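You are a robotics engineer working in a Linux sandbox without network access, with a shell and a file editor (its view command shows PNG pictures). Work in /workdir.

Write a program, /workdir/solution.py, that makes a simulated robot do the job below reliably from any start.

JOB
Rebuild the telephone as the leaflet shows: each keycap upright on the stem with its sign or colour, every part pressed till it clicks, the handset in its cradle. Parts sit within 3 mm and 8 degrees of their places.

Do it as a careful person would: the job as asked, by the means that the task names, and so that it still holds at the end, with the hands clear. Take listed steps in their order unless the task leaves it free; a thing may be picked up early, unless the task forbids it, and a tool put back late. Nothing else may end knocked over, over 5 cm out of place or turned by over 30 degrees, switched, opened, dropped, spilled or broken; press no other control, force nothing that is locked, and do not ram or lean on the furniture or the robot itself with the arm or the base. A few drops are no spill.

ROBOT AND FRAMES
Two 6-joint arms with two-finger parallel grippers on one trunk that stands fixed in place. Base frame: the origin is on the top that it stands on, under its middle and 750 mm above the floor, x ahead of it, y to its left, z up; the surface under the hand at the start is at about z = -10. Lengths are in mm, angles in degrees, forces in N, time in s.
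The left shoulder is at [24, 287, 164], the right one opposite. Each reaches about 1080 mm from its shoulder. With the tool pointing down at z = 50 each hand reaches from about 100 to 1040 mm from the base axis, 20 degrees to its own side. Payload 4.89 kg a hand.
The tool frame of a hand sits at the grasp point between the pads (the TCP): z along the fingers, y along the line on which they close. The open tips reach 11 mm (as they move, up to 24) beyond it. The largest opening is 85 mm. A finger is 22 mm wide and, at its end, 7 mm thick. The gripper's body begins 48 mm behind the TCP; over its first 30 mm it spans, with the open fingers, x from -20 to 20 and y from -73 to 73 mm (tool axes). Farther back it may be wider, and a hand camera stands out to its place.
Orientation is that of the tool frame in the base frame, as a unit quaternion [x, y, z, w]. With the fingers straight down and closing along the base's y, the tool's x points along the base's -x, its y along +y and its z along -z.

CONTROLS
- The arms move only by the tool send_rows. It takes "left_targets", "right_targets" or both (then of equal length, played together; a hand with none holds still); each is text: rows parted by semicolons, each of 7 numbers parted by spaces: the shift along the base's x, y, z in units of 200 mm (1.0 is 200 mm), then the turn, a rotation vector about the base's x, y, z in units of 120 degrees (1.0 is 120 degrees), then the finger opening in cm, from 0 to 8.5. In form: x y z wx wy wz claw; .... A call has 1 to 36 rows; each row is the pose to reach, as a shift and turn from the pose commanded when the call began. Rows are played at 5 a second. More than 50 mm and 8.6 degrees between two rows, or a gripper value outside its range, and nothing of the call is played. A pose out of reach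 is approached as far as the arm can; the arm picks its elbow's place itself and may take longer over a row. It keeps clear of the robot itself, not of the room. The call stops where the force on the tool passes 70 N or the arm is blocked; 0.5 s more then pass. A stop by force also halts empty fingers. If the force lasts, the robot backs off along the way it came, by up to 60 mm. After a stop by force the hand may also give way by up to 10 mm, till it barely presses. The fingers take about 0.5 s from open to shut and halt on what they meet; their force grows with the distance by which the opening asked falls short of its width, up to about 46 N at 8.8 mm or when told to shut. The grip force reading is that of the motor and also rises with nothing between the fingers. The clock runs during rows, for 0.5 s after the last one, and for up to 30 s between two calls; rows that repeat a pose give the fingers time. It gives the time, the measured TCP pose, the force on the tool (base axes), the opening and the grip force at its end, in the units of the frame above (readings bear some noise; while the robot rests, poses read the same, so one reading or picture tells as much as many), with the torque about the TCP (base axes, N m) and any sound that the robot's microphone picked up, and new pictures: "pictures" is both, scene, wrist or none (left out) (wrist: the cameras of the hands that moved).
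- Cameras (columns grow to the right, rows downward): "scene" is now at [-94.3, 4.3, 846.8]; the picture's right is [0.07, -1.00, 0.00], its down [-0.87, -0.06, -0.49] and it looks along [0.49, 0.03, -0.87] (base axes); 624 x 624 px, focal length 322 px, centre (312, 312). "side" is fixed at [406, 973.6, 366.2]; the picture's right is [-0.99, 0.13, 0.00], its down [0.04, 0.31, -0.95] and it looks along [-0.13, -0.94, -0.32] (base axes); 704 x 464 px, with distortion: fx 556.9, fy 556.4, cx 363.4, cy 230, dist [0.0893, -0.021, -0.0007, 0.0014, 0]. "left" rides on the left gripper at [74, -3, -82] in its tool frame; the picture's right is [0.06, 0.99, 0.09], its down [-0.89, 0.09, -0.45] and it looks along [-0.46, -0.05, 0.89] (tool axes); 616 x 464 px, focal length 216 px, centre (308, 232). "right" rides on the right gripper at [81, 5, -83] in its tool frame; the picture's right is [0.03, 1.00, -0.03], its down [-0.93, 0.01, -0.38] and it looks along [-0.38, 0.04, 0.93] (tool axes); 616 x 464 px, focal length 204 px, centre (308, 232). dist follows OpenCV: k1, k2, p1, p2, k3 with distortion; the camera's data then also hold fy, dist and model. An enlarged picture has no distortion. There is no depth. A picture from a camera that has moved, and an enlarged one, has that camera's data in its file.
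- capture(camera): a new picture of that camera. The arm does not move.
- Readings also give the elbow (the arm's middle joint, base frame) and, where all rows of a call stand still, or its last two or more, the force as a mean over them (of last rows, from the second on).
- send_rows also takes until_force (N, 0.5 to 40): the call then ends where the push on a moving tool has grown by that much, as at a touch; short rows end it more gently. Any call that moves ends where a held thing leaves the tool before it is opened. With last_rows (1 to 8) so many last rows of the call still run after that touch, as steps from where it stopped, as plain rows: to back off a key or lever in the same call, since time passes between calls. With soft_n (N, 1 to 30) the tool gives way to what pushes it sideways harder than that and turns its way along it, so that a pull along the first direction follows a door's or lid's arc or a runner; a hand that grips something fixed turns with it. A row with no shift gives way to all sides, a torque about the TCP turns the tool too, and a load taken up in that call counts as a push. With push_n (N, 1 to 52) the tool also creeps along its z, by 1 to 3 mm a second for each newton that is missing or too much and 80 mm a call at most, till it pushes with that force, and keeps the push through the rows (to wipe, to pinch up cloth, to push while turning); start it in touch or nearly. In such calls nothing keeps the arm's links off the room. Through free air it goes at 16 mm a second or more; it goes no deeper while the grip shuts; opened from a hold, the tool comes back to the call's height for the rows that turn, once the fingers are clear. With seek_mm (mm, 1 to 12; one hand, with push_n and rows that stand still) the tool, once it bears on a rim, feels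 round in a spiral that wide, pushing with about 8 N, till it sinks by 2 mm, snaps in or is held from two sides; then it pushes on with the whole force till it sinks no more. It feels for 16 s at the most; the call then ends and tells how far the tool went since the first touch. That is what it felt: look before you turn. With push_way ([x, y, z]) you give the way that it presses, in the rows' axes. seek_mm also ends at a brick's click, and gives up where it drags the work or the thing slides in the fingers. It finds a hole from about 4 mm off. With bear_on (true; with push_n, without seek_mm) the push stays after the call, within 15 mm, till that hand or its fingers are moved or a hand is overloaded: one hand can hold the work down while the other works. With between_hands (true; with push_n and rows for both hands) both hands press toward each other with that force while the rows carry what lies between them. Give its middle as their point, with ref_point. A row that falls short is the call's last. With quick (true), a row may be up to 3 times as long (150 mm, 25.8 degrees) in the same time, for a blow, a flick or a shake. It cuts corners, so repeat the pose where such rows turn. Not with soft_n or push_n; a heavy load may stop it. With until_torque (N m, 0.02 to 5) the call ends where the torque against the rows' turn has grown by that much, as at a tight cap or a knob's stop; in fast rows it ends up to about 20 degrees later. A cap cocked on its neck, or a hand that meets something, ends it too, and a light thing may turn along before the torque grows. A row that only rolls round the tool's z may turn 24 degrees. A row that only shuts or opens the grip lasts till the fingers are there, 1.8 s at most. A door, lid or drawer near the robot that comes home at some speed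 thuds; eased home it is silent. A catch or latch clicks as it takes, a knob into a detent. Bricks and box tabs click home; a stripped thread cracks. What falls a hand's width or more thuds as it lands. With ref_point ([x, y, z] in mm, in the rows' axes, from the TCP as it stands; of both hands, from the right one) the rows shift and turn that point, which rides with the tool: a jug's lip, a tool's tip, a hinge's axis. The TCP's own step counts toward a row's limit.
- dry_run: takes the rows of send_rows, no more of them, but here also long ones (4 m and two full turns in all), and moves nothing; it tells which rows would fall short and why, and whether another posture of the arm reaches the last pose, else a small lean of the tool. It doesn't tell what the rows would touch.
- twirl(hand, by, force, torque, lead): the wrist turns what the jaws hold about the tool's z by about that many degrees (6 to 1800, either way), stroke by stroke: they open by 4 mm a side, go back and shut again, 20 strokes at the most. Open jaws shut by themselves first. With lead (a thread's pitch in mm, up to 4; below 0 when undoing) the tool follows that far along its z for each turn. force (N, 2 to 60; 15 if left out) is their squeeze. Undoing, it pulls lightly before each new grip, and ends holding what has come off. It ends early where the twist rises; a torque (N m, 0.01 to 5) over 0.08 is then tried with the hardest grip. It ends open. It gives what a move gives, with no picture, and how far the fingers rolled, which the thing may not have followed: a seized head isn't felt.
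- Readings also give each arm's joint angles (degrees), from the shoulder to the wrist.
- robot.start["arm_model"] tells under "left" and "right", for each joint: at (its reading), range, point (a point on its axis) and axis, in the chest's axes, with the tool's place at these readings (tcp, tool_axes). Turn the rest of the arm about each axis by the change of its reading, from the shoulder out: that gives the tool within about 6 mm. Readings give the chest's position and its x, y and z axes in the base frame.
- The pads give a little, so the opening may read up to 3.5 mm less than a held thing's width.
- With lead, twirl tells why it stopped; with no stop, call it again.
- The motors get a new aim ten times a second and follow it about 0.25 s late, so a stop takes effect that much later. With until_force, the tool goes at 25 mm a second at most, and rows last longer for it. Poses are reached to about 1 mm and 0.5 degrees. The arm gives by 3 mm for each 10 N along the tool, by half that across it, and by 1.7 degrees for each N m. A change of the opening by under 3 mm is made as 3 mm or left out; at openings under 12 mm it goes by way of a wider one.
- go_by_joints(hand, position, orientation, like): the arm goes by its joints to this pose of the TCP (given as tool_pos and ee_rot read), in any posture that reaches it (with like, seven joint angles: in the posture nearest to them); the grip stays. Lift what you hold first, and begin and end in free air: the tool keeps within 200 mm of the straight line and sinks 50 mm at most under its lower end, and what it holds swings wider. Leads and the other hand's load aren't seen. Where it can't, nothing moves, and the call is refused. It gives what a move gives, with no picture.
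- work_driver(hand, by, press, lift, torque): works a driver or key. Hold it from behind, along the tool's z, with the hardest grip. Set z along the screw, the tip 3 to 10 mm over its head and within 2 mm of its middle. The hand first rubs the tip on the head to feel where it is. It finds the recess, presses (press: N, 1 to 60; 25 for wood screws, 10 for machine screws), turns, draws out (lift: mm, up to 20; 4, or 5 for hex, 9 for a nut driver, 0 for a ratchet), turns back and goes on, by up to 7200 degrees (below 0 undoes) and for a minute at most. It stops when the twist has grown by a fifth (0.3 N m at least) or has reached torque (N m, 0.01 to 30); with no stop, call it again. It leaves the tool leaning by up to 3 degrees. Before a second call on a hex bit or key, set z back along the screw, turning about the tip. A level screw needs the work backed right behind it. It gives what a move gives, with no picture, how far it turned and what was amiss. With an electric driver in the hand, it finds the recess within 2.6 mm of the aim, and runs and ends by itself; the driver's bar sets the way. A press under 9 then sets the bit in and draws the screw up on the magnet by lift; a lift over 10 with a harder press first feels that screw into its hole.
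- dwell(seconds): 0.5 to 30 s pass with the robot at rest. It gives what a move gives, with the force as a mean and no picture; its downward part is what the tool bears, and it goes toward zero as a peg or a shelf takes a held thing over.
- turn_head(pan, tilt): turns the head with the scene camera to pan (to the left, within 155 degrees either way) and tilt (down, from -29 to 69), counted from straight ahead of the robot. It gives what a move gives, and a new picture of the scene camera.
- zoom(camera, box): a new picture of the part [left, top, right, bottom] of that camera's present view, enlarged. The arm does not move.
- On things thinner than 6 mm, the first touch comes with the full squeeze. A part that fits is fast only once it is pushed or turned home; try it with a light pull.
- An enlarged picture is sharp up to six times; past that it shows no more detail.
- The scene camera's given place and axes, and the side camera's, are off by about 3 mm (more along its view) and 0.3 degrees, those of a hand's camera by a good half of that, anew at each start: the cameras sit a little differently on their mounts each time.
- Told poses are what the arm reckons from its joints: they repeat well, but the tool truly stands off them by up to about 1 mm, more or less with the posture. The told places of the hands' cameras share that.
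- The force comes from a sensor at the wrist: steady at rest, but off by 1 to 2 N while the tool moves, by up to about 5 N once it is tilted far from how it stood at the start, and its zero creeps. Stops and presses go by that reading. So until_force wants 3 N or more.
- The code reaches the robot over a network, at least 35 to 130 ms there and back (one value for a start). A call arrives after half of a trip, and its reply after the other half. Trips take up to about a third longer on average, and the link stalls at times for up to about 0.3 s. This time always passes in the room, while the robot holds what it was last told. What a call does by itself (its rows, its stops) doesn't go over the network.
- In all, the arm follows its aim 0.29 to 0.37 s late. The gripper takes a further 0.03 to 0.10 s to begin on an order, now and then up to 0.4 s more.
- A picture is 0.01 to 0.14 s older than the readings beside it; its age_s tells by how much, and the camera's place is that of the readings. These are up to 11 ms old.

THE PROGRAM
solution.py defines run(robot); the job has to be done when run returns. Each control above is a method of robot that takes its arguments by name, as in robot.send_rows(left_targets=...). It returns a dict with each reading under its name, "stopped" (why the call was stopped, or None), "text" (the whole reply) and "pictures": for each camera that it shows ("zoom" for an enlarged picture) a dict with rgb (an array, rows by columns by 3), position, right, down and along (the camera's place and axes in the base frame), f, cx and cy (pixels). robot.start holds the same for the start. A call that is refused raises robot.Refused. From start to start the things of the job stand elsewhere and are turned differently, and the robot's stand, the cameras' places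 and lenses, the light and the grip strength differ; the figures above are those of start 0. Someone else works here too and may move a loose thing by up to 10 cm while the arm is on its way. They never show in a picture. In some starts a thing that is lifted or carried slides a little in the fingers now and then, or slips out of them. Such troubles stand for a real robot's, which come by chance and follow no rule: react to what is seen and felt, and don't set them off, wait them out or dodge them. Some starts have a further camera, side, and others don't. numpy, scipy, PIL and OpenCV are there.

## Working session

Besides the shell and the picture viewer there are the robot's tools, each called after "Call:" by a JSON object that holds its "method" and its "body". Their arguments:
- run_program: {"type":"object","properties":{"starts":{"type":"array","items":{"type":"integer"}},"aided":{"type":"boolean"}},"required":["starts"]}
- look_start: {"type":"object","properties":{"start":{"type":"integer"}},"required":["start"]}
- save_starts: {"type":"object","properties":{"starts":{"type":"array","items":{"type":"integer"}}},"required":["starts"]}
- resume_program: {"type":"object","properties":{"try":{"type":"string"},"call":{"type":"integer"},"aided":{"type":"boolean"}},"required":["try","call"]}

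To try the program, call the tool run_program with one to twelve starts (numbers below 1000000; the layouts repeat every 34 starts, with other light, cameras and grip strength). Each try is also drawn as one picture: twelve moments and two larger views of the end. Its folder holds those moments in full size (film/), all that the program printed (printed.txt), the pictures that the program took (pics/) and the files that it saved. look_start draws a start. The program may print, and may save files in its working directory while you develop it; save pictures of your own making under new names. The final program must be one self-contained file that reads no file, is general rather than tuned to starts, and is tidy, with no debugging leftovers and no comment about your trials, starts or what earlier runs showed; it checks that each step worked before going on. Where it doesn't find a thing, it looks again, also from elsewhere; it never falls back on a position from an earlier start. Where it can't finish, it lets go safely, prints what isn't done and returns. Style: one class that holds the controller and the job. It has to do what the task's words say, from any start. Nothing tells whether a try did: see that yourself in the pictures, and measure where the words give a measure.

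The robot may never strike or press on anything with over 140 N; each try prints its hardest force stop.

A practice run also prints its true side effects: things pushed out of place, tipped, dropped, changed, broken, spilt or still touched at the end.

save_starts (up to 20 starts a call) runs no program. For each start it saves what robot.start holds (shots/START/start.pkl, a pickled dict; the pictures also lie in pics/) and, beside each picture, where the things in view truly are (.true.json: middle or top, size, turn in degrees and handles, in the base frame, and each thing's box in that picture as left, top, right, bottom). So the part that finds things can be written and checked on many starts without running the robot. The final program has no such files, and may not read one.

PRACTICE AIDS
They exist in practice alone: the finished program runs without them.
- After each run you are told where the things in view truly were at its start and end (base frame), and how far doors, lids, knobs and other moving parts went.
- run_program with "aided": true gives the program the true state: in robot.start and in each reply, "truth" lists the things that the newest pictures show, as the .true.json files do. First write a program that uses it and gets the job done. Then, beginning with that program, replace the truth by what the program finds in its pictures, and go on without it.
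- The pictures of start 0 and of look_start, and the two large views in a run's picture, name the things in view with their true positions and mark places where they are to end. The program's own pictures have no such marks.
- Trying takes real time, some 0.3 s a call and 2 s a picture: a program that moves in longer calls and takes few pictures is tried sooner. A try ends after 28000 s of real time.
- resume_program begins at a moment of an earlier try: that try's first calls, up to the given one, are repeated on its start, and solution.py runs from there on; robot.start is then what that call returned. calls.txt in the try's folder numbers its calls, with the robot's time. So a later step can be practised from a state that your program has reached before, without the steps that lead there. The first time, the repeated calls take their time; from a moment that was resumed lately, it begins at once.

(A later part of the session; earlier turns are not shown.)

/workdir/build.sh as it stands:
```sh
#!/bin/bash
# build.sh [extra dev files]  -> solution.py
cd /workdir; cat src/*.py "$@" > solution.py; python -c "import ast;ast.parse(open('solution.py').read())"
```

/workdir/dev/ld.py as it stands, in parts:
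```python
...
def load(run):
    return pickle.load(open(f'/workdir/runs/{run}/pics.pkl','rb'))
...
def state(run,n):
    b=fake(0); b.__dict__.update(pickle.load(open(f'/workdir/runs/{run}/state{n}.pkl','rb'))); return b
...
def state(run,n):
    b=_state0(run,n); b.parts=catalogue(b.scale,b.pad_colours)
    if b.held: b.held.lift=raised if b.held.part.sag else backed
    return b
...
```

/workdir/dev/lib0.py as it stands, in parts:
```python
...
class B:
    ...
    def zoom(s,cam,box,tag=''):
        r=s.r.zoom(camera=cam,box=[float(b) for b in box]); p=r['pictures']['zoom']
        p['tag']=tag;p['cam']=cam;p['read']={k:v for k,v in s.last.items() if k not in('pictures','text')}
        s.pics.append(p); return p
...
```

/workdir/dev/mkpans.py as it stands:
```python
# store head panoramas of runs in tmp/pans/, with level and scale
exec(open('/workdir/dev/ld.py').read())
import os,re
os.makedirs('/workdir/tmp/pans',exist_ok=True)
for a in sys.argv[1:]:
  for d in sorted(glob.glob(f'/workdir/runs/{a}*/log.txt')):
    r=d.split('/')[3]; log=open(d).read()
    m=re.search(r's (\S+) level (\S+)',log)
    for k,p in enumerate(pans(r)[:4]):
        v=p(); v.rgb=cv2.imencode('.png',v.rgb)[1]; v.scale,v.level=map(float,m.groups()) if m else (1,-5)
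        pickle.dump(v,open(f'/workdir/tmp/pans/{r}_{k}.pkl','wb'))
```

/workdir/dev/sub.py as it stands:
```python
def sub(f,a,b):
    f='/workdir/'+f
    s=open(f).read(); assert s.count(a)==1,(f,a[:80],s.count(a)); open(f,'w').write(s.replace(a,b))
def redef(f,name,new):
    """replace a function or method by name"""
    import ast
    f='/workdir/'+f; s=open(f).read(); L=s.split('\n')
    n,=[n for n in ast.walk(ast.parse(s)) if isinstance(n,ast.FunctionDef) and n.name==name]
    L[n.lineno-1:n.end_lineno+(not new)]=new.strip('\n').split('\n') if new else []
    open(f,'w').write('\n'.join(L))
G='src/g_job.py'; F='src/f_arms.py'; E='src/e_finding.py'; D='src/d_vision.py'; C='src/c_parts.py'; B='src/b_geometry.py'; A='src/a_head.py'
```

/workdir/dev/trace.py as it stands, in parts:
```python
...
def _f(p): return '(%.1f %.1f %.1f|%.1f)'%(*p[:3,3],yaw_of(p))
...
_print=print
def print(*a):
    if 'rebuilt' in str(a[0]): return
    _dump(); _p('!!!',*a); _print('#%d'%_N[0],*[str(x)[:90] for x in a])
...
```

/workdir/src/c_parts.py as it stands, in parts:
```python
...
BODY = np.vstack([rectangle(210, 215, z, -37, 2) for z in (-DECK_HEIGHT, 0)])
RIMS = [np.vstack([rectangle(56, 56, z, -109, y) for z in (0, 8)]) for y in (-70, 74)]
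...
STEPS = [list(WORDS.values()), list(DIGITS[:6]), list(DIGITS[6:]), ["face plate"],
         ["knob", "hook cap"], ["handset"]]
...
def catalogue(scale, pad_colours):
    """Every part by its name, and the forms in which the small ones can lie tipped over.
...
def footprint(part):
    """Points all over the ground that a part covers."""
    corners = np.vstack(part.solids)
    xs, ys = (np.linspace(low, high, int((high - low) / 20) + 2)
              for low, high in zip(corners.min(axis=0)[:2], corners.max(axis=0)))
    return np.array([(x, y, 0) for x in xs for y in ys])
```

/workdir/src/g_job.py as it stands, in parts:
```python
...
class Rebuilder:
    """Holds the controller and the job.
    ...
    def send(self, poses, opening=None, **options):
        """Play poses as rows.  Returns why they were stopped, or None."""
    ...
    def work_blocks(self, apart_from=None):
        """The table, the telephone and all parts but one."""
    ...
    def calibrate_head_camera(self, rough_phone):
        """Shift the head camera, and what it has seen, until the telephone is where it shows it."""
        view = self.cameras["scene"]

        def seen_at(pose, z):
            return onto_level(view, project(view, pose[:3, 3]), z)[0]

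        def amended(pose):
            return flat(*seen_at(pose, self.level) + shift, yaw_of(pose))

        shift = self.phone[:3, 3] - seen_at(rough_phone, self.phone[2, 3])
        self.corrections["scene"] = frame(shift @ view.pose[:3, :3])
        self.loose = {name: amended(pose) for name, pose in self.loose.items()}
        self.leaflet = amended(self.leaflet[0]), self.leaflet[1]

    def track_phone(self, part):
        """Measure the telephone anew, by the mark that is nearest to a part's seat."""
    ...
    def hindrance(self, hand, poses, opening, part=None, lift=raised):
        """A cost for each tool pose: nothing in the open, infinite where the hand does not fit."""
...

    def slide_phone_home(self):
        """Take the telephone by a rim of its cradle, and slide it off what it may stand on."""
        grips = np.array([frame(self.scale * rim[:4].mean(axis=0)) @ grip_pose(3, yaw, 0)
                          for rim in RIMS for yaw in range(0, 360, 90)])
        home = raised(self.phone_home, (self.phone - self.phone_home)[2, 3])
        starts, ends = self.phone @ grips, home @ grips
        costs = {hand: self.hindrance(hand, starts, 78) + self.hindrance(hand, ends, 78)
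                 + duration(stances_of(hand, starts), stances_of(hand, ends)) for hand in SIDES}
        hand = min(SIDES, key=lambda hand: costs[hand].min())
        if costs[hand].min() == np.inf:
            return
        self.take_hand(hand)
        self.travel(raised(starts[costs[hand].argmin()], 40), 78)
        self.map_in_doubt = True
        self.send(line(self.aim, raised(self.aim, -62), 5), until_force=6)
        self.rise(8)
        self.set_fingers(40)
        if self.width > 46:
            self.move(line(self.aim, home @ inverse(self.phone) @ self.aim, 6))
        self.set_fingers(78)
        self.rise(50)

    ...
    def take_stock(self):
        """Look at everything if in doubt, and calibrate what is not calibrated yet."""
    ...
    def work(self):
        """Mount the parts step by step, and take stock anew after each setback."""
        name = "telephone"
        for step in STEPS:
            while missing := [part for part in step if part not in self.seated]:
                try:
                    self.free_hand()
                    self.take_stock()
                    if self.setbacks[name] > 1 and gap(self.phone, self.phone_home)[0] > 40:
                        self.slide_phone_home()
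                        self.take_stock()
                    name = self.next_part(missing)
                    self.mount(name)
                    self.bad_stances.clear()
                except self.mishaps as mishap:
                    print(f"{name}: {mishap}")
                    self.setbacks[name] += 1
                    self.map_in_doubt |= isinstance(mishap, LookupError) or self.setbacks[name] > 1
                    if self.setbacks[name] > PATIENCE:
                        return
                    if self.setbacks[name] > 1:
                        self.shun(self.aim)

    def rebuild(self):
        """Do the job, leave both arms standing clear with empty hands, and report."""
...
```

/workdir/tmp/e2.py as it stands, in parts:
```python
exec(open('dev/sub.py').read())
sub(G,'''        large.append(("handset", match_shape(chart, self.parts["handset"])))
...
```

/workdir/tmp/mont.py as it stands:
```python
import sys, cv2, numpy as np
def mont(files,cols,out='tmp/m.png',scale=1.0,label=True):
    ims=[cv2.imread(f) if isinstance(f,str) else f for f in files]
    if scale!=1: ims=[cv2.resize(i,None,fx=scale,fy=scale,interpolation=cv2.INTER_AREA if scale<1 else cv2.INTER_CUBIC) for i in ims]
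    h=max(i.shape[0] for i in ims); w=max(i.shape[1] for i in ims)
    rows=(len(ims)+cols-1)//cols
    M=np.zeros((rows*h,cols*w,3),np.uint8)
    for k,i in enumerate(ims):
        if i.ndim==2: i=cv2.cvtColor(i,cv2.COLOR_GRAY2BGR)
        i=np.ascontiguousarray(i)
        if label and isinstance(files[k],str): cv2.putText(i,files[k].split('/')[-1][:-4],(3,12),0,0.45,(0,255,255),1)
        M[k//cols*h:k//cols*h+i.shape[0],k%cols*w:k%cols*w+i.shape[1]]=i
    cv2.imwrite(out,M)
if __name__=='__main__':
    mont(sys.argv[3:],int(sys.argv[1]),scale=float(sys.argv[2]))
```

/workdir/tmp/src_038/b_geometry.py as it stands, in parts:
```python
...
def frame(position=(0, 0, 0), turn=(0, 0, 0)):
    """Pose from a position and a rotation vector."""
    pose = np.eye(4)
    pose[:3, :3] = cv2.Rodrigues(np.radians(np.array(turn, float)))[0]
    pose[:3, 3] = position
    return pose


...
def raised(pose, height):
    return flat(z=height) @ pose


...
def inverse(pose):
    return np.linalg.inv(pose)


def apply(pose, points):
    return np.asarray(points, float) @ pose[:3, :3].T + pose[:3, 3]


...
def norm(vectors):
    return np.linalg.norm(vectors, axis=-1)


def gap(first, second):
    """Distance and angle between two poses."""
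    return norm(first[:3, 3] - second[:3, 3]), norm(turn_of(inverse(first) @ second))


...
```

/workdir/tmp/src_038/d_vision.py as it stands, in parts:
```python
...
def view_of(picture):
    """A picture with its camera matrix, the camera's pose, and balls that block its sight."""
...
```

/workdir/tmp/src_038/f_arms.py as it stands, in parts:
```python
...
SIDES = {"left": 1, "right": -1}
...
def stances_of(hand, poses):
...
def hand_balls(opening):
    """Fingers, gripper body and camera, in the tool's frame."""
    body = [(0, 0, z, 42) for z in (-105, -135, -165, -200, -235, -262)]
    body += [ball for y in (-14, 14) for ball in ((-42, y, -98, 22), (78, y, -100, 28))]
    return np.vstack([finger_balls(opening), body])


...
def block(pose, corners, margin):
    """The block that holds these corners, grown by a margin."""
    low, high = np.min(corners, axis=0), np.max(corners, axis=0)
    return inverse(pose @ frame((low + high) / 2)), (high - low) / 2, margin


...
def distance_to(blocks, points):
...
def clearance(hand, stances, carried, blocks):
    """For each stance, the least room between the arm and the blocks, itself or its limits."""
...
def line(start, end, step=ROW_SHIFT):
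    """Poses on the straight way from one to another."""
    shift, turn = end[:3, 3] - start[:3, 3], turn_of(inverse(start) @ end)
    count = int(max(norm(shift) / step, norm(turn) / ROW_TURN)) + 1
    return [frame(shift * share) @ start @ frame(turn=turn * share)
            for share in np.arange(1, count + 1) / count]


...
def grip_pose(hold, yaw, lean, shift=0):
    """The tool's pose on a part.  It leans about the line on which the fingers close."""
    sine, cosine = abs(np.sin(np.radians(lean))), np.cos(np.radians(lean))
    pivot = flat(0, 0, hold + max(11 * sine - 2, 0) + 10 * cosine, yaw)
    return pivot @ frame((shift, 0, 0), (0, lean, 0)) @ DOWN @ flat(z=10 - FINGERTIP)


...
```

View /workdir/tmp/m.png

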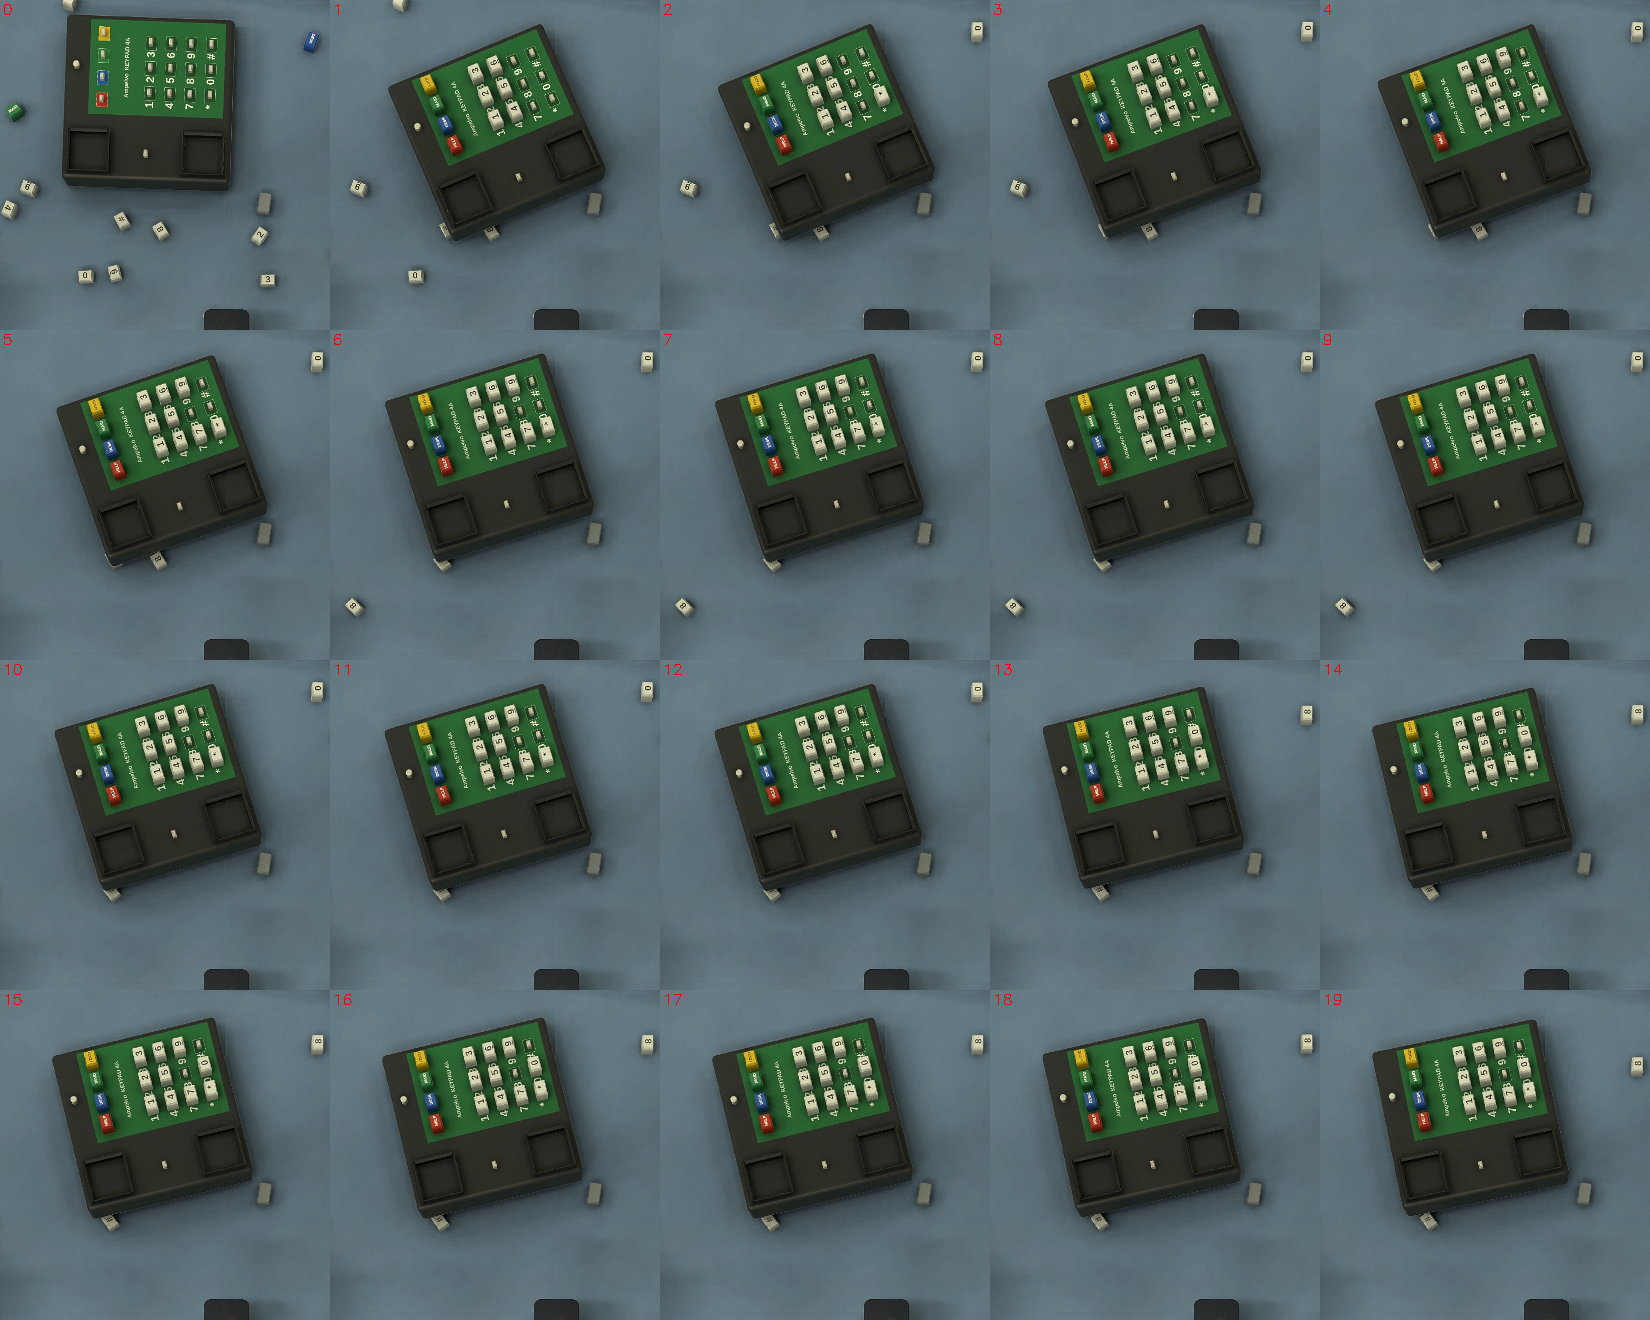

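```bash
cd /workdir && export OMP_NUM_THREADS=1 OPENBLAS_NUM_THREADS=1 && cat > tmp/e3.py <<'EOF'
exec(open('dev/sub.py').read())
sub(G,'''                    if self.setbacks[name] > 1 and gap(self.phone, self.phone_home)[0] > 40:
''','''                    if self.may_cover_a_part():
''')
sub(G,'''    def slide_phone_home(self):
''','''    def may_cover_a_part(self):
        """Whether the telephone has been moved, and not every part is seen to lie clear of it."""
        body = [block(self.phone, self.scale * BODY, 0)]
        clear = {name for name, pose in self.loose.items()
                 if distance_to(body, apply(pose, footprint(self.parts[name]))).min() > 10}
        return (norm(apply(self.phone, BODY) - apply(self.phone_home, BODY)).max() > 25
                and not clear.union(self.seated).issuperset(itertools.chain(*STEPS)))

    def slide_phone_home(self):
''')
sub(G,'''        self.leaflet = amended(self.leaflet[0]), self.leaflet[1]
''','''        self.leaflet = amended(self.leaflet[0]), self.leaflet[1]
        self.phone_home = self.phone @ inverse(rough_phone) @ self.phone_home
''')
EOF
python tmp/e3.py; for r in runs/041_start*; do echo "s 1 level -3" > $r/log.txt; done; python dev/mkpans.py 041; rm -rf runs/041*/pics; ./build.sh dev/trace.py; df -h . | tail -1
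```

```text
/dev/vda        252G  9.0G   73G  12% /
```

Call:
{"method": "run_program", "body": {"starts": [30,32], "aided": true}}

```text
start 30: the program ran to its end; ended at 740 s after 496 calls; force stops 0; side effects: none; picture: runs/042_start30/film.png
truly, at the start (base frame, mm): telephone base middle [366.0, 102.0, 15.0], turned -2.0 degrees; washed handset middle [463.0, 415.0, 12.0], turned 64.0 degrees; one keycap middle [208.0, 447.0, 1.0], turned -162.0 degrees; two keycap middle [196.0, -45.0, 1.0], turned -34.0 degrees; three keycap middle [137.0, -55.0, 1.0], turned -89.0 degrees; four keycap middle [231.0, 290.0, 1.0], turned 157.0 degrees; five keycap middle [268.0, 544.0, 1.0], turned 23.0 degrees; six keycap middle [146.0, 149.0, 1.0], turned -166.0 degrees; seven keycap middle [86.0, 20.0, 1.0], turned 35.0 degrees; eight keycap middle [203.0, 88.0, 1.0], turned 31.0 degrees; nine keycap middle [259.0, 264.0, 1.0], turned 69.0 degrees; star keycap middle [511.0, 209.0, 1.0], turned 159.0 degrees; zero keycap middle [141.0, 188.0, 1.0], turned 94.0 degrees; hash keycap middle [216.0, 140.0, 1.0], turned -151.0 degrees; help keycap middle [357.0, -208.0, 1.0], turned 59.0 degrees; reception keycap middle [456.0, -113.0, 1.0], turned 160.0 degrees
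truly, at the end (base frame, mm): telephone base middle [365.0, 99.0, 15.0], turned -1.0 degrees; washed handset middle [291.0, 100.0, 45.0], turned -1.0 degrees; one keycap middle [370.0, 97.0, 34.0], turned -5.0 degrees; two keycap middle [403.0, 96.0, 34.0], turned -1.0 degrees; three keycap middle [436.0, 96.0, 34.0], turned -1.0 degrees; four keycap middle [370.0, 71.0, 34.0], turned -1.0 degrees; five keycap middle [403.0, 70.0, 34.0], turned -2.0 degrees; six keycap middle [435.0, 70.0, 34.0], turned 0.0 degrees; seven keycap middle [369.0, 44.0, 34.0], turned -1.0 degrees; eight keycap middle [402.0, 44.0, 34.0], turned -1.0 degrees; nine keycap middle [435.0, 44.0, 34.0], turned -1.0 degrees; star keycap middle [369.0, 18.0, 34.0], turned -1.0 degrees; zero keycap middle [402.0, 18.0, 34.0], turned -1.0 degrees; hash keycap middle [435.0, 17.0, 34.0], turned -1.0 degrees; help keycap middle [361.0, 158.0, 34.0], turned -1.0 degrees; reception keycap middle [389.0, 158.0, 34.0], turned 0.0 degrees
#100 FOOD: it has slipped out of the fingers
#306 0: it has slipped out of the fingers
#368 7: it has slid in the fingers
#397 face plate: it has slid in the fingers
#461 handset: it has slipped out of the fingers
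seated 20 t=740 real=662 cpu=64

start 32: the program ran to its end; ended at 720 s after 513 calls; force stops 1, the hardest at 70 N; side effects: none; picture: runs/042_start32/film.png
truly, at the start (base frame, mm): telephone base middle [276.0, 137.0, 16.0], turned -78.0 degrees; washed handset middle [220.0, 512.0, 13.0], turned 113.0 degrees; one keycap middle [296.0, -8.0, 3.0], turned -117.0 degrees; two keycap middle [282.0, -82.0, 3.0], turned 159.0 degrees; three keycap middle [125.0, -73.0, 3.0], turned -95.0 degrees; four keycap middle [-36.0, 256.0, 3.0], turned 126.0 degrees; five keycap middle [465.0, 352.0, 3.0], turned 140.0 degrees; six keycap middle [66.0, -140.0, 3.0], turned -107.0 degrees; seven keycap middle [165.0, 13.0, 3.0], turned -173.0 degrees; eight keycap middle [452.0, 392.0, 3.0], turned 70.0 degrees; nine keycap middle [214.0, 258.0, 3.0], turned 114.0 degrees; star keycap middle [335.0, -50.0, 3.0], turned 18.0 degrees; zero keycap middle [129.0, 88.0, 3.0], turned -99.0 degrees; hash keycap middle [101.0, 261.0, 3.0], turned -145.0 degrees; help keycap middle [225.0, -62.0, 3.0], turned -15.0 degrees; reception keycap middle [137.0, -6.0, 3.0], turned -148.0 degrees
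truly, at the end (base frame, mm): telephone base middle [275.0, 139.0, 16.0], turned -79.0 degrees; washed handset middle [262.0, 204.0, 43.0], turned 101.0 degrees; one keycap middle [274.0, 134.0, 33.0], turned -78.0 degrees; two keycap middle [280.0, 105.0, 33.0], turned -79.0 degrees; three keycap middle [286.0, 75.0, 33.0], turned -79.0 degrees; four keycap middle [251.0, 129.0, 33.0], turned -79.0 degrees; five keycap middle [256.0, 100.0, 33.0], turned -78.0 degrees; six keycap middle [262.0, 71.0, 33.0], turned -78.0 degrees; seven keycap middle [227.0, 125.0, 33.0], turned -79.0 degrees; eight keycap middle [233.0, 95.0, 33.0], turned -78.0 degrees; nine keycap middle [239.0, 66.0, 33.0], turned -78.0 degrees; star keycap middle [204.0, 120.0, 33.0], turned -79.0 degrees; zero keycap middle [210.0, 91.0, 33.0], turned -79.0 degrees; hash keycap middle [216.0, 61.0, 33.0], turned -78.0 degrees; help keycap middle [327.0, 154.0, 33.0], turned -79.0 degrees; reception keycap middle [332.0, 129.0, 33.0], turned -79.0 degrees
#96 DESK: the fingers did not close on it squarely
#129 DESK: it has slid in the fingers
#313 8: stopped in row 1 (left hand): the force on the tool passed its limit at 70 N (the readi
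seated 20 t=720 real=669 cpu=102
```

```bash
cd /workdir && grep -B14 -A22 '!!! 8' runs/042_start32/log.txt | grep -v ' pic ' | cut -c1-200; grep -c press_from_above runs/042_start3?/log.txt; grep -B12 -A12 '!!! DESK: the fing' runs/042_start32/log.txt | grep -v ' pic ' | cut -c1-170; grep -A28 'mount 1$' runs/042_start30/log.txt | grep -v ' pic ' | cut -c1-170
```

```text
      #306 t=416.9 l n=1 [227.9, 122.7, 55.2] F [-1.4, 0.9, 4.5] w 16.7   
      #307 t=418.2 l n=2 [228.0, 122.7, 55.2] F [-0.1, -0.5, 0.9] w 20.8   
      #308 t=419.3 l n=2 [227.7, 123.0, 89.0] F [0.3, -0.4, -0.6] w 20.8   
  > mount 8
  > approach 8
      #309 t=422.4 l n=11 [450.1, 387.7, 90.0] F [0.7, -0.4, 0.0] w 25.7   
  > measure 8
      examine 8 (452.6 391.7 -2.2|70.1) 0.992
  < approach left w 16.8 lean -0 cost 3.8 direct True
  > pick
      #311 t=424.3 l n=5 [452.8, 391.5, 40.7] F [-0.7, -0.5, -0.6] w 25.7   
      #312 t=426.0 l n=5 [453.0, 391.4, 25.5] F [-0.2, 0.3, 0.6] w 25.7   
      #313 t=426.9 l n=2 [453.0, 391.4, 25.7] F [-0.1, 0.0, 1.1] w 16.7  stopped in row 1 (left hand): the force on the tool passed its limit at 70 N (the readings are from after the stop); the comman
!!! 8: stopped in row 1 (left hand): the force on the tool passed its limit at 70 N (the readings are from after the stop); the commanded pose is now the measured one
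      #314 t=427.9 l n=2 [453.0, 391.4, 25.6] F [-0.1, 0.4, -0.5] w 20.5   
      #315 t=429.2 l n=3 [452.7, 391.3, 90.6] F [-0.2, 0.9, 0.3] w 20.5   
  > mount 8
  > approach 8
      #316 t=430.7 l n=3 [452.6, 391.1, 89.4] F [0.3, 0.7, 0.0] w 25.7   
  > measure 8
      examine 8 (452.3 390.9 -2.2|70.1) 0.992
  < approach left w 16.8 lean -0 cost 4.5 direct True
  > pick
      #318 t=432.6 l n=5 [452.1, 391.4, 41.2] F [0.4, -0.2, 0.5] w 25.7   
      #319 t=434.3 l n=5 [452.3, 391.3, 26.0] F [0.2, -0.3, -0.1] w 25.7   
      #320 t=435.6 l n=2 [452.3, 391.3, 26.1] F [0.0, 0.7, 0.5] w 16.7   
  > seen_grip
  < seen_grip (-0.4 -0.1 28.3|91.0) d0.3
  > lift
      #322 t=436.9 l n=3 [451.7, 391.1, 89.2] F [-0.1, -0.3, 0.1] w 16.7   
  < pick held (-0.4 -0.1 28.3|91.0)
  > insert
      #323 t=441.6 l n=20 [234.1, 93.1, 90.0] F [0.7, 0.7, -0.3] w 16.7   
  > seen_grip
runs/042_start30/log.txt:4
runs/042_start32/log.txt:2
      route via 1
      #90 t=120.5 r n=28 [-74.0, -175.1, 704.6] F [-0.2, 0.0, 0.1] w 19.7   
      #91 t=124.8 l n=18 [156.3, 5.4, 90.0] F [0.3, 0.4, -0.3] w 20.5   
  > measure DESK
      examine DESK (136.7 -7.0 -2.2|-148.5) 0.970
  < approach left w 13.1 lean -15 cost 14.2 direct True
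  > pick
      #93 t=126.6 l n=5 [143.4, -3.4, 40.4] F [0.7, 0.3, -0.3] w 20.5   
      #94 t=128.3 l n=5 [140.1, -5.5, 25.8] F [0.4, 0.5, -0.1] w 20.5   
      #95 t=129.6 l n=2 [140.1, -5.5, 25.8] F [0.0, 0.2, 0.2] w 0.0   
      #96 t=130.9 l n=2 [140.1, -5.5, 25.8] F [0.3, 0.5, 0.3] w 21.9   
!!! DESK: the fingers did not close on it squarely
      #97 t=132.2 l n=3 [139.9, -5.1, 90.9] F [0.5, 0.3, -0.8] w 21.9   
  > survey
  > park
      #98 t=136.4 l n=18 [-74.0, 175.1, 705.3] F [0.1, 0.8, -0.3] w 18.9   
  < survey phone (282.7 102.1 27.7|-78.4) s 0.932 missing ['DESK', 'face plate'] {'handset': '(221.6 507.4 -2.2|112.9)', 'hook cap': '(398.8 201.1 -2.2|31.5)', 'knob': '(
  > mount DESK
  > approach DESK
  > search DESK
  > stand_up DESK
      route via 1
      #117 t=151.4 l n=19 [176.4, 0.3, 115.3] F [-0.9, -1.2, 1.8] w 32.1   
  > mount 1
  > approach 1
  > park
      route via 1
      #226 t=327.8 r n=20 [90.8, -23.0, 592.6] F [0.5, 0.5, -0.4] w 19.6   
      #227 t=330.5 r n=10 [-73.7, -175.4, 705.4] F [0.3, 0.0, -0.7] w 19.2   
      #228 t=335.7 l n=22 [252.8, 458.2, 85.7] F [1.4, 0.0, 0.5] w 23.1   
  > measure 1
      examine 1 (208.1 447.0 -6.4|-163.1) 0.989
  < approach left w 14.3 lean 30 cost 49.5 direct True
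  > pick
      #230 t=338.0 l n=6 [223.2, 451.1, 38.4] F [1.2, -0.1, 0.0] w 23.1   
      #231 t=339.8 l n=5 [214.8, 448.4, 22.6] F [0.9, -0.5, 0.6] w 23.1   
      #232 t=341.1 l n=2 [214.8, 448.4, 22.6] F [0.9, -0.6, 0.4] w 14.3   
  > seen_grip
  < seen_grip (-8.6 0.0 28.5|-0.0) d0.1
  > lift
      #234 t=342.5 l n=3 [249.7, 459.1, 86.2] F [1.0, 0.1, -0.1] w 14.3   
  < pick held (-8.6 0.0 28.5|-0.0)
  > insert
      #235 t=347.2 l n=20 [388.0, 207.7, 87.0] F [-0.8, -0.3, -0.6] w 14.3   
      #236 t=349.3 l n=7 [362.5, 100.7, 86.5] F [-0.1, -0.1, 0.2] w 14.3   
  > seen_grip
  < seen_grip (-8.6 0.0 28.5|0.6) d0.0
  > track_phone 1
```

```bash
cd /workdir && grep -B3 'passed its limit' runs/0*/log.txt | grep -v '!!!\| pic ' | cut -c1-215 | tail -50; grep -c '> pick' runs/0[34]*/log.txt | awk -F: '{s+=$2} END{print s}'
```

```text
runs/018_start5/log.txt-  < approach left w 17.6 lean -30 cost 87.5 direct False
runs/018_start5/log.txt-  > pick
runs/018_start5/log.txt-      #89 t=129.7 l n=7 [516.2, 211.7, 24.7] F [0.1, -0.7, -0.2] w 29.6   
runs/018_start5/log.txt:      #90 t=130.6 l n=2 [516.2, 211.9, 25.5] F [0.2, -0.8, 0.4] w 18.7  stopped in row 1 (left hand): the force on the tool passed its limit at 70 N (the readings are from after the stop); th
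--
runs/022_start7/log.txt-  > set_down
runs/022_start7/log.txt-      #279 t=402.3 r n=5 [139.3, -120.5, 86.6] F [0.4, 0.7, 0.7] w 19.2   
runs/022_start7/log.txt-      #280 t=404.1 r n=5 [139.4, -120.3, 36.5] F [0.1, -0.2, 1.2] w 19.2   
runs/022_start7/log.txt:      #281 t=407.0 r n=5 [139.4, -120.4, 22.6] F [-0.6, -0.1, 0.6] w 19.2  stopped in row 5 (right hand): the force on the tool passed its limit at 70 N (the readings are from after the stop)
--
runs/032_start68/log.txt-  > pick
runs/032_start68/log.txt-      #347 t=473.0 r n=5 [181.9, -81.6, 34.3] F [-0.1, 0.1, 0.5] w 24.8   
runs/032_start68/log.txt-      #348 t=474.7 r n=5 [182.3, -81.2, 18.9] F [-0.1, 0.0, 0.7] w 24.8   
runs/032_start68/log.txt:      #349 t=475.5 r n=2 [182.3, -81.2, 19.1] F [0.3, -0.1, 1.4] w 16.0  stopped in row 1 (right hand): the force on the tool passed its limit at 70 N (the readings are from after the stop);
--
runs/032_start84/log.txt-  > pick
runs/032_start84/log.txt-      #163 t=236.9 l n=5 [331.5, 89.1, 40.2] F [-0.4, 0.1, 0.6] w 26.5   
runs/032_start84/log.txt-      #164 t=238.7 l n=5 [331.2, 88.8, 24.6] F [-1.0, -0.2, -0.1] w 26.5   
runs/032_start84/log.txt:      #165 t=239.6 l n=2 [331.1, 88.9, 24.9] F [-0.2, -0.2, 0.5] w 17.2  stopped in row 1 (left hand): the force on the tool passed its limit at 70 N (the readings are from after the stop); 
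--
runs/033_start71/log.txt-      #363 t=527.5 r n=6 [403.2, -33.5, 59.8] F [-0.6, 0.3, 0.7] w 16.8  stopped in row 6 (right hand): the force on the tool changed by as much as was asked; the commanded pose now lies on 
runs/033_start71/log.txt-  > press 30
runs/033_start71/log.txt-      #364 t=529.0 r n=4 [403.4, -33.4, 59.9] F [-6.3, -4.4, 26.2] w 16.8   
runs/033_start71/log.txt:      #365 t=530.4 r n=1 [402.9, -33.5, 55.1] F [-1.1, -0.6, 1.1] w 16.8 snap stopped in row 1 (right hand): the force on the tool passed its limit at 124 N (the readings are from after the 
--
runs/042_start32/log.txt-  > pick
runs/042_start32/log.txt-      #311 t=424.3 l n=5 [452.8, 391.5, 40.7] F [-0.7, -0.5, -0.6] w 25.7   
runs/042_start32/log.txt-      #312 t=426.0 l n=5 [453.0, 391.4, 25.5] F [-0.2, 0.3, 0.6] w 25.7   
runs/042_start32/log.txt:      #313 t=426.9 l n=2 [453.0, 391.4, 25.7] F [-0.1, 0.0, 1.1] w 16.7  stopped in row 1 (left hand): the force on the tool passed its limit at 70 N (the readings are from after the stop); 
1057
```

```bash
cd /workdir && export OMP_NUM_THREADS=1 OPENBLAS_NUM_THREADS=1 && python dev/mkpans.py 042; rm -rf runs/042*/pics; for r in 041_start30 036_start23; do awk '{ if($4=="zoom"){c++; if(c==18) printf "%s ", $1-18} else c=0 }' runs/$r/calls.txt | cut -c1-60; echo; done; head -5 runs/036_start23/printed.txt; ls runs/038_start23/*.pkl; cat > dev/mkresume.py <<'EOF'
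# dev/mkresume.py STATEFILE seated,names  -> dev/t_res.py
exec(open('/workdir/dev/ld.py').read())
import base64
s=pickle.load(open(sys.argv[1],'rb'))
d={k:s[k] for k in 'corrections level scale table leaflet phone_home table_tones pad_colours phone'.split()}
print(d['phone_home'][:3,3],d['phone'][:3,3])
open('/workdir/dev/t_res.py','w').write(f'''
def _main(b):
    import base64
    b.__dict__.update(_pickle.loads(base64.b64decode({base64.b64encode(pickle.dumps(d))!r})))
    b.parts=catalogue(b.scale,b.pad_colours)
    b.seated={{n:b.parts[n].seats[0] for n in {sys.argv[2].split(',')!r}}}
    b.cameras["scene"] = view_of(b.robot.turn_head(pan=0, tilt=66)["pictures"]["scene"])
    b.rebuild()
_init=Rebuilder.__init__
def _init2(s,r):
    r.start=dict(r.start,pictures={{h:r.capture(camera=h)['pictures'][h] for h in SIDES}}); _init(s,r)
Rebuilder.__init__=_init2
''')
EOF
python dev/mkresume.py runs/042_start30/state306.pkl HELP,DESK,MAID,FOOD,1,2,3,4,5,6 && ./build.sh dev/trace.py dev/t_res.py
```

```text
5 216 268 336 385 453 486 616 744 878 945 980 1013 1110 1173

5 51 273 306 369 402 437 470 528 561 623 749 875 973 1006 10

HELP: it has slipped out of the fingers
3: it has slid in the fingers
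8: it is not where it was
7: the telephone is not where it was
9: the telephone is not where it was
runs/038_start23/state224.pkl
runs/038_start23/state384.pkl
runs/038_start23/views.pkl
[404.63  98.79  26.35] [401.49  96.28  26.35]
```

Call:
{"method": "resume_program", "body": {"try": "041_start30", "call": 216, "aided": true}}

```text
start 30: the program ran to its end; ended at 1882 s after 1262 calls; force stops 0; side effects: none; picture: runs/043_start30/film.png
truly, at the start (base frame, mm): telephone base middle [366.0, 102.0, 15.0], turned -2.0 degrees; washed handset middle [463.0, 415.0, 12.0], turned 64.0 degrees; one keycap middle [208.0, 447.0, 1.0], turned -162.0 degrees; two keycap middle [196.0, -45.0, 1.0], turned -34.0 degrees; three keycap middle [137.0, -55.0, 1.0], turned -89.0 degrees; four keycap middle [231.0, 290.0, 1.0], turned 157.0 degrees; five keycap middle [268.0, 544.0, 1.0], turned 23.0 degrees; six keycap middle [146.0, 149.0, 1.0], turned -166.0 degrees; seven keycap middle [86.0, 20.0, 1.0], turned 35.0 degrees; eight keycap middle [203.0, 88.0, 1.0], turned 31.0 degrees; nine keycap middle [259.0, 264.0, 1.0], turned 69.0 degrees; star keycap middle [511.0, 209.0, 1.0], turned 159.0 degrees; zero keycap middle [141.0, 188.0, 1.0], turned 94.0 degrees; hash keycap middle [216.0, 140.0, 1.0], turned -151.0 degrees; help keycap middle [357.0, -208.0, 1.0], turned 59.0 degrees; reception keycap middle [456.0, -113.0, 1.0], turned 160.0 degrees
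truly, at the end (base frame, mm): telephone base middle [368.0, 100.0, 15.0], turned -2.0 degrees; washed handset middle [295.0, 103.0, 45.0], turned -2.0 degrees; one keycap middle [373.0, 98.0, 34.0], turned -1.0 degrees; two keycap middle [405.0, 97.0, 34.0], turned -2.0 degrees; three keycap middle [438.0, 96.0, 34.0], turned -2.0 degrees; four keycap middle [372.0, 72.0, 34.0], turned -2.0 degrees; five keycap middle [405.0, 71.0, 34.0], turned -2.0 degrees; six keycap middle [437.0, 70.0, 34.0], turned -1.0 degrees; seven keycap middle [371.0, 46.0, 34.0], turned -1.0 degrees; eight keycap middle [404.0, 45.0, 34.0], turned -2.0 degrees; nine keycap middle [437.0, 44.0, 34.0], turned -3.0 degrees; star keycap middle [370.0, 20.0, 34.0], turned -2.0 degrees; zero keycap middle [403.0, 19.0, 34.0], turned -1.0 degrees; hash keycap middle [436.0, 18.0, 34.0], turned -2.0 degrees; help keycap middle [364.0, 160.0, 34.0], turned -1.0 degrees; reception keycap middle [393.0, 159.0, 34.0], turned -1.0 degrees
#90 8: it does not slip onto its seat
#124 0: the telephone is not where it was
#159 0: the telephone is not where it was
#193 0: the telephone is not where it was
#255 8: it does not slip onto its seat
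#300 *: it is not where it was
#360 8: it does not slip onto its seat
#386 *: it is not where it was
#451 7: it does not slip onto its seat
#537 *: there is no free way
#663 #: it is nowhere to be seen
#788 #: it is nowhere to be seen
#913 #: it is nowhere to be seen
#942 0: the telephone is not where it was
#1002 *: it is not where it was
#1031 *: the arm fell short
#1220 handset: it does not slip onto its seat
seated 20 t=1882 real=1897 cpu=416
```

```bash
cd /workdir && export OMP_NUM_THREADS=1 OPENBLAS_NUM_THREADS=1 && grep -n '< survey\|slide_phone\|!!!' runs/043_start30/log.txt | cut -c1-120 | head -70; cat > tmp/q28.py <<'EOF'
exec(open('/workdir/dev/ld.py').read())
b=state('043_start30',124); self=b
grips = np.array([frame(self.scale * rim[:4].mean(axis=0)) @ grip_pose(3, yaw, 0) for rim in RIMS for yaw in range(0, 360, 90)])
home = raised(self.phone_home, (self.phone - self.phone_home)[2, 3])
for hand in SIDES:
    for P in (self.phone@grips,home@grips):
        print(hand,b.hindrance(hand,P,78),clearance(hand,stances_of(hand,P),hand_balls(78),b.work_blocks()).round(1))
EOF
python tmp/q28.py
```

```text
3:  < survey phone (364.2 91.4 26.3|23.5) s 1.024 missing ['7', '8', '#'] {'handset': '(464.3 413.8 -6.4|64.1)', 'face p
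4:  > slide_phone_home
18:  < survey phone (408.5 102.2 26.3|-1.9) s 1.024 missing ['7', '#'] {'handset': '(464.3 413.7 -6.4|64.1)', 'face plat
86:!!! 8: it does not slip onto its seat
97:  < survey phone (409.8 102.2 26.3|-2.2) s 1.024 missing ['7', '#'] {'handset': '(464.3 413.7 -6.4|64.1)', 'face plat
124:!!! 0: the telephone is not where it was
135:  < survey phone (409.9 102.2 26.3|-2.3) s 1.024 missing ['7', '#'] {'handset': '(464.3 413.8 -6.4|64.0)', 'face pla
163:!!! 0: the telephone is not where it was
174:  < survey phone (409.8 102.2 26.3|-2.3) s 1.024 missing ['7', '#'] {'handset': '(464.3 413.8 -6.4|64.1)', 'face pla
202:!!! 0: the telephone is not where it was
211:  < survey phone (409.8 102.2 26.3|-2.2) s 1.024 missing ['7', '#'] {'handset': '(464.3 413.8 -6.4|64.1)', 'face pla
274:!!! 8: it does not slip onto its seat
285:  < survey phone (411.5 103.0 26.3|-2.7) s 1.024 missing ['7', '#'] {'handset': '(464.3 413.7 -6.4|64.1)', 'face pla
328:!!! *: it is not where it was
332:  < survey phone (410.7 103.6 26.3|-2.6) s 1.024 missing ['7', '#'] {'handset': '(464.3 413.8 -6.4|64.1)', 'face pla
397:!!! 8: it does not slip onto its seat
407:  < survey phone (412.6 105.1 26.3|-3.2) s 1.024 missing ['7', '#'] {'handset': '(464.3 413.7 -6.4|64.1)', 'face pla
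414:!!! *: it is not where it was
418:  < survey phone (412.6 105.0 26.3|-3.2) s 1.024 missing ['7', '*', '#'] {'handset': '(464.3 413.7 -6.4|64.1)', 'fac
492:!!! 7: it does not slip onto its seat
502:  < survey phone (411.4 104.4 26.3|-3.3) s 1.024 missing ['*', '#'] {'handset': '(464.3 413.8 -6.4|64.1)', 'face pla
597:!!! *: there is no free way
603:  < survey phone (413.5 105.3 26.3|-4.1) s 1.024 missing ['*', '#'] {'handset': '(464.3 413.8 -6.4|64.1)', 'face pla
732:!!! #: it is nowhere to be seen
736:  < survey phone (413.5 105.3 26.3|-4.1) s 1.024 missing ['#'] {'handset': '(464.3 413.8 -6.4|64.1)', 'face plate': 
865:!!! #: it is nowhere to be seen
869:  < survey phone (413.5 105.3 26.3|-4.0) s 1.024 missing ['#'] {'handset': '(464.3 413.7 -6.4|64.1)', 'face plate': 
998:!!! #: it is nowhere to be seen
1002:  < survey phone (413.5 105.3 26.3|-4.1) s 1.024 missing ['#'] {'handset': '(464.3 413.8 -6.4|64.1)', 'face plate':
1028:!!! 0: the telephone is not where it was
1038:  < survey phone (413.5 105.3 26.3|-4.1) s 1.024 missing ['#'] {'handset': '(464.3 413.8 -6.4|64.1)', 'face plate':
1102:!!! *: it is not where it was
1106:  < survey phone (415.9 107.8 26.3|-6.3) s 1.024 missing [] {'#': '(272.3 212.9 -6.4|-171.0)', 'handset': '(464.3 4
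1107:  > slide_phone_home
1123:!!! *: the arm fell short
1126:  < survey phone (405.4 97.6 26.3|-2.2) s 1.024 missing ['#'] {'handset': '(464.3 413.8 -6.4|64.1)', 'face plate': 
1455:!!! handset: it does not slip onto its seat
1467:  < survey phone (405.6 97.2 26.3|-2.0) s 1.024 missing [] {'handset': '(318.7 -208.9 -6.4|134.9)'}
left [ 0.    0.    0.    0.    0.    0.   11.39  0.  ] [1.2 1.2 1.2 1.2 1.2 1.2 1.2 1.2]
left [0.   0.   0.   0.   0.   0.   9.34 0.  ] [1.2 1.2 1.2 1.2 1.2 1.2 1.2 1.2]
right [0. 0. 0. 0. 0. 0. 0. 0.] [1.2 1.2 1.2 1.2 1.2 1.2 1.2 1.2]
right [0. 0. 0. 0. 0. 0. 0. 0.] [1.2 1.2 1.2 1.2 1.2 1.2 1.2 1.2]
```

```bash
cd /workdir && sed -n '4,16p;1107,1124p' runs/043_start30/log.txt | cut -c1-210; sed -n 1425,1460p runs/043_start30/log.txt | grep -v ' pic ' | cut -c1-150; rm -rf runs/043*/pics
```

```text
  > slide_phone_home
  > park
      route via 1
      #22 t=357.4 r n=25 [231.7, 116.7, 92.9] F [0.0, -0.1, -0.2] w 78.8   
      #23 t=360.3 r n=13 [231.9, 117.0, 49.0] F [-0.3, -0.8, 2.0] w 78.8  stopped in row 12 (right hand): the force on the tool changed by as much as was asked; the commanded pose now lies on the row's line, as
      #24 t=361.2 r n=1 [232.1, 116.5, 56.4] F [0.1, 0.2, -0.3] w 78.8   
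      #25 t=362.5 r n=2 [231.6, 117.2, 59.6] F [-2.3, 0.6, 7.0] w 54.2   
      #26 t=366.2 r n=15 [295.0, 177.9, 58.9] F [-2.0, 1.0, 6.1] w 54.2   
      #27 t=368.0 r n=2 [295.0, 177.9, 58.9] F [0.0, 0.0, -0.5] w 78.8   
      #28 t=369.3 r n=3 [295.6, 177.4, 106.6] F [0.4, 0.4, -0.7] w 78.8   
  > survey
  > park
      route via 1
  > slide_phone_home
  > park
      route via 1
      #1022 t=1499.6 r n=20 [526.3, -50.0, 415.3] F [0.4, 0.1, 0.8] w 78.4   
      #1023 t=1502.7 r n=12 [297.0, 48.1, 92.9] F [0.6, -0.4, 0.1] w 78.4   
      #1024 t=1505.9 r n=13 [297.4, 49.5, 46.1] F [-1.3, -1.5, 9.7] w 69.6  stopped in row 13 (right hand): the force on the tool changed by as much as was asked; the commanded pose now lies on the row's line, 
      #1025 t=1506.8 r n=1 [297.2, 48.7, 50.3] F [0.1, -0.5, 0.6] w 78.0   
      #1026 t=1509.0 r n=2 [297.2, 48.7, 50.0] F [1.1, 0.1, 0.9] w 53.9   
      #1027 t=1510.5 r n=4 [291.4, 30.5, 50.2] F [0.9, -0.4, 0.1] w 54.2   
      #1028 t=1512.7 r n=2 [291.1, 30.4, 51.0] F [-0.2, -0.7, 0.8] w 78.8   
      #1029 t=1513.8 r n=2 [290.9, 30.1, 100.8] F [0.5, 0.0, 0.1] w 78.8   
  > survey
  > park
      route via 1
      #1030 t=1519.2 r n=20 [40.2, -41.4, 608.1] F [1.1, 0.8, 0.0] w 19.6   
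      #1031 t=1521.7 r n=9 [-74.6, -175.9, 701.7] F [0.1, -0.3, 0.2] w 19.6   
!!! *: the arm fell short
  > survey
      #1196 t=1792.2 l n=1 [295.2, 103.3, 77.4] F [-1.0, -0.3, 16.2] w 32.9   
      #1197 t=1793.1 l n=1 [294.5, 104.4, 77.2] F [-0.2, 0.3, -0.4] w 32.9   
      #1198 t=1794.0 l n=1 [294.3, 104.3, 81.0] F [0.2, 0.1, -2.1] w 32.9   
      #1199 t=1795.4 l n=5 [293.8, 104.0, 77.4] F [0.2, 1.0, 0.7] w 32.9  stopped in row 4 (left hand): the force on the tool changed by as much as wa
  > press 17
      #1200 t=1796.5 l n=2 [294.1, 104.4, 77.3] F [-2.9, 3.6, 14.5] w 32.9   
      #1201 t=1797.4 l n=1 [293.4, 104.4, 77.4] F [0.0, 1.0, -0.6] w 32.9   
      #1202 t=1798.3 l n=1 [293.2, 104.3, 80.8] F [-0.2, 0.9, -1.6] w 32.9   
      #1203 t=1799.7 l n=5 [293.2, 103.3, 77.2] F [-0.8, 1.1, 2.6] w 32.9  stopped in row 4 (left hand): the force on the tool changed by as much as w
  > press 17
      #1204 t=1801.0 l n=2 [293.5, 103.0, 77.2] F [-3.0, 4.1, 14.9] w 32.9   
      #1205 t=1801.9 l n=1 [293.6, 102.9, 77.1] F [0.7, 1.2, 13.8] w 32.9   
      #1206 t=1802.8 l n=1 [293.6, 102.8, 77.0] F [-2.6, 4.7, 22.9] w 32.9   
      #1207 t=1803.7 l n=1 [292.9, 102.8, 77.0] F [1.2, 0.3, 0.3] w 32.9   
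      #1208 t=1804.6 l n=1 [292.9, 102.9, 80.8] F [-0.2, 0.4, -2.1] w 32.9   
      #1209 t=1806.0 l n=5 [293.8, 104.0, 77.4] F [-1.0, 0.5, -1.8] w 32.9  stopped in row 4 (left hand): the force on the tool changed by as much as 
  > press 17
      #1210 t=1807.1 l n=2 [294.3, 103.8, 76.9] F [-3.6, 2.8, 15.2] w 32.9   
      #1211 t=1808.0 l n=1 [293.5, 103.9, 76.9] F [-0.1, 0.6, -0.4] w 32.9   
      #1212 t=1808.9 l n=1 [293.8, 103.9, 80.7] F [-0.4, 1.0, -1.9] w 32.9   
      #1213 t=1810.3 l n=5 [292.8, 103.8, 77.0] F [-0.5, 0.7, -2.1] w 32.9  stopped in row 4 (left hand): the force on the tool changed by as much as 
  > press 17
      #1214 t=1811.4 l n=2 [293.3, 103.4, 76.8] F [-4.0, 3.2, 14.1] w 32.9   
      #1215 t=1812.3 l n=1 [292.7, 103.3, 76.9] F [0.7, 0.3, -0.8] w 32.9   
      #1216 t=1813.3 l n=1 [292.7, 103.0, 80.5] F [-0.2, 0.3, -2.1] w 32.9   
      #1217 t=1814.7 l n=5 [294.1, 102.1, 76.9] F [-0.8, 0.8, 0.6] w 32.9  stopped in row 5 (left hand): the force on the tool changed by as much as w
  > press 17
      #1218 t=1815.8 l n=2 [294.4, 101.6, 76.8] F [-4.4, 4.2, 17.3] w 32.9   
      #1219 t=1816.8 l n=1 [294.4, 102.5, 76.8] F [-0.5, 0.1, 0.3] w 32.9   
      #1220 t=1817.7 l n=1 [294.6, 102.5, 80.3] F [-0.6, 0.6, -1.8] w 32.9   
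!!! handset: it does not slip onto its seat
      #1221 t=1819.0 l n=3 [294.3, 102.6, 146.9] F [-0.2, 0.6, -1.9] w 32.9   
  > set_down
      #1222 t=1822.4 l n=10 [319.9, -209.9, 158.7] F [-0.1, 1.1, -1.5] w 32.9   
      #1223 t=1830.3 l n=36 [320.1, -210.3, 52.2] F [-0.1, 0.7, -1.7] w 32.9   
      #1224 t=1832.2 l n=6 [320.0, -210.5, 43.8] F [-0.1, 1.0, 0.3] w 32.9  stopped in row 6 (left hand): the force on the tool changed by as much as 
```

```bash
cd /workdir && export OMP_NUM_THREADS=1 OPENBLAS_NUM_THREADS=1 && python - <<'EOF'
exec(open('dev/sub.py').read())
sub(G,'''            self.move(line(self.aim, home @ inverse(self.phone) @ self.aim, 6))
''','''            self.move(line(self.aim, raised(self.aim, 30), 4))
            self.move(line(self.aim, home @ inverse(self.phone) @ self.aim, 6))
            self.send(line(self.aim, raised(self.aim, -48), 3), until_force=12)
''')
sub(G,'def slide_phone_home','def put_phone_back'); sub(G,'self.slide_phone_home','self.put_phone_back')
sub(G,'and slide it off what it may stand on','and lift it off what it may stand on')
sub('dev/trace.py','slide_phone_home','put_phone_back')
sub('dev/t_res.py','    b.rebuild()\n','''    b.take_stock(); m=b.move
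    def move(*a):
        m(*a)
        if b._in in('park','put_phone_back') and 50<b.width<60:
            r=b.robot.zoom(camera='scene',box=[200.,170.,360.,330.]); cv2.imwrite('z%d.png'%_N[0],r['pictures']['zoom']['rgb'][...,::-1]); _print(_TRUTH['telephone'].get('middle'),b.reading[b.hand+'_wrist_force'],b.reading[b.hand+'_wrist_torque'])
    b.move=move
    b.put_phone_back(); b.take_stock(); _print(_f(b.phone),_f(b.phone_home),list(b.loose))
''')
EOF
./build.sh dev/trace.py dev/t_res.py
```

```text
(no output)
```

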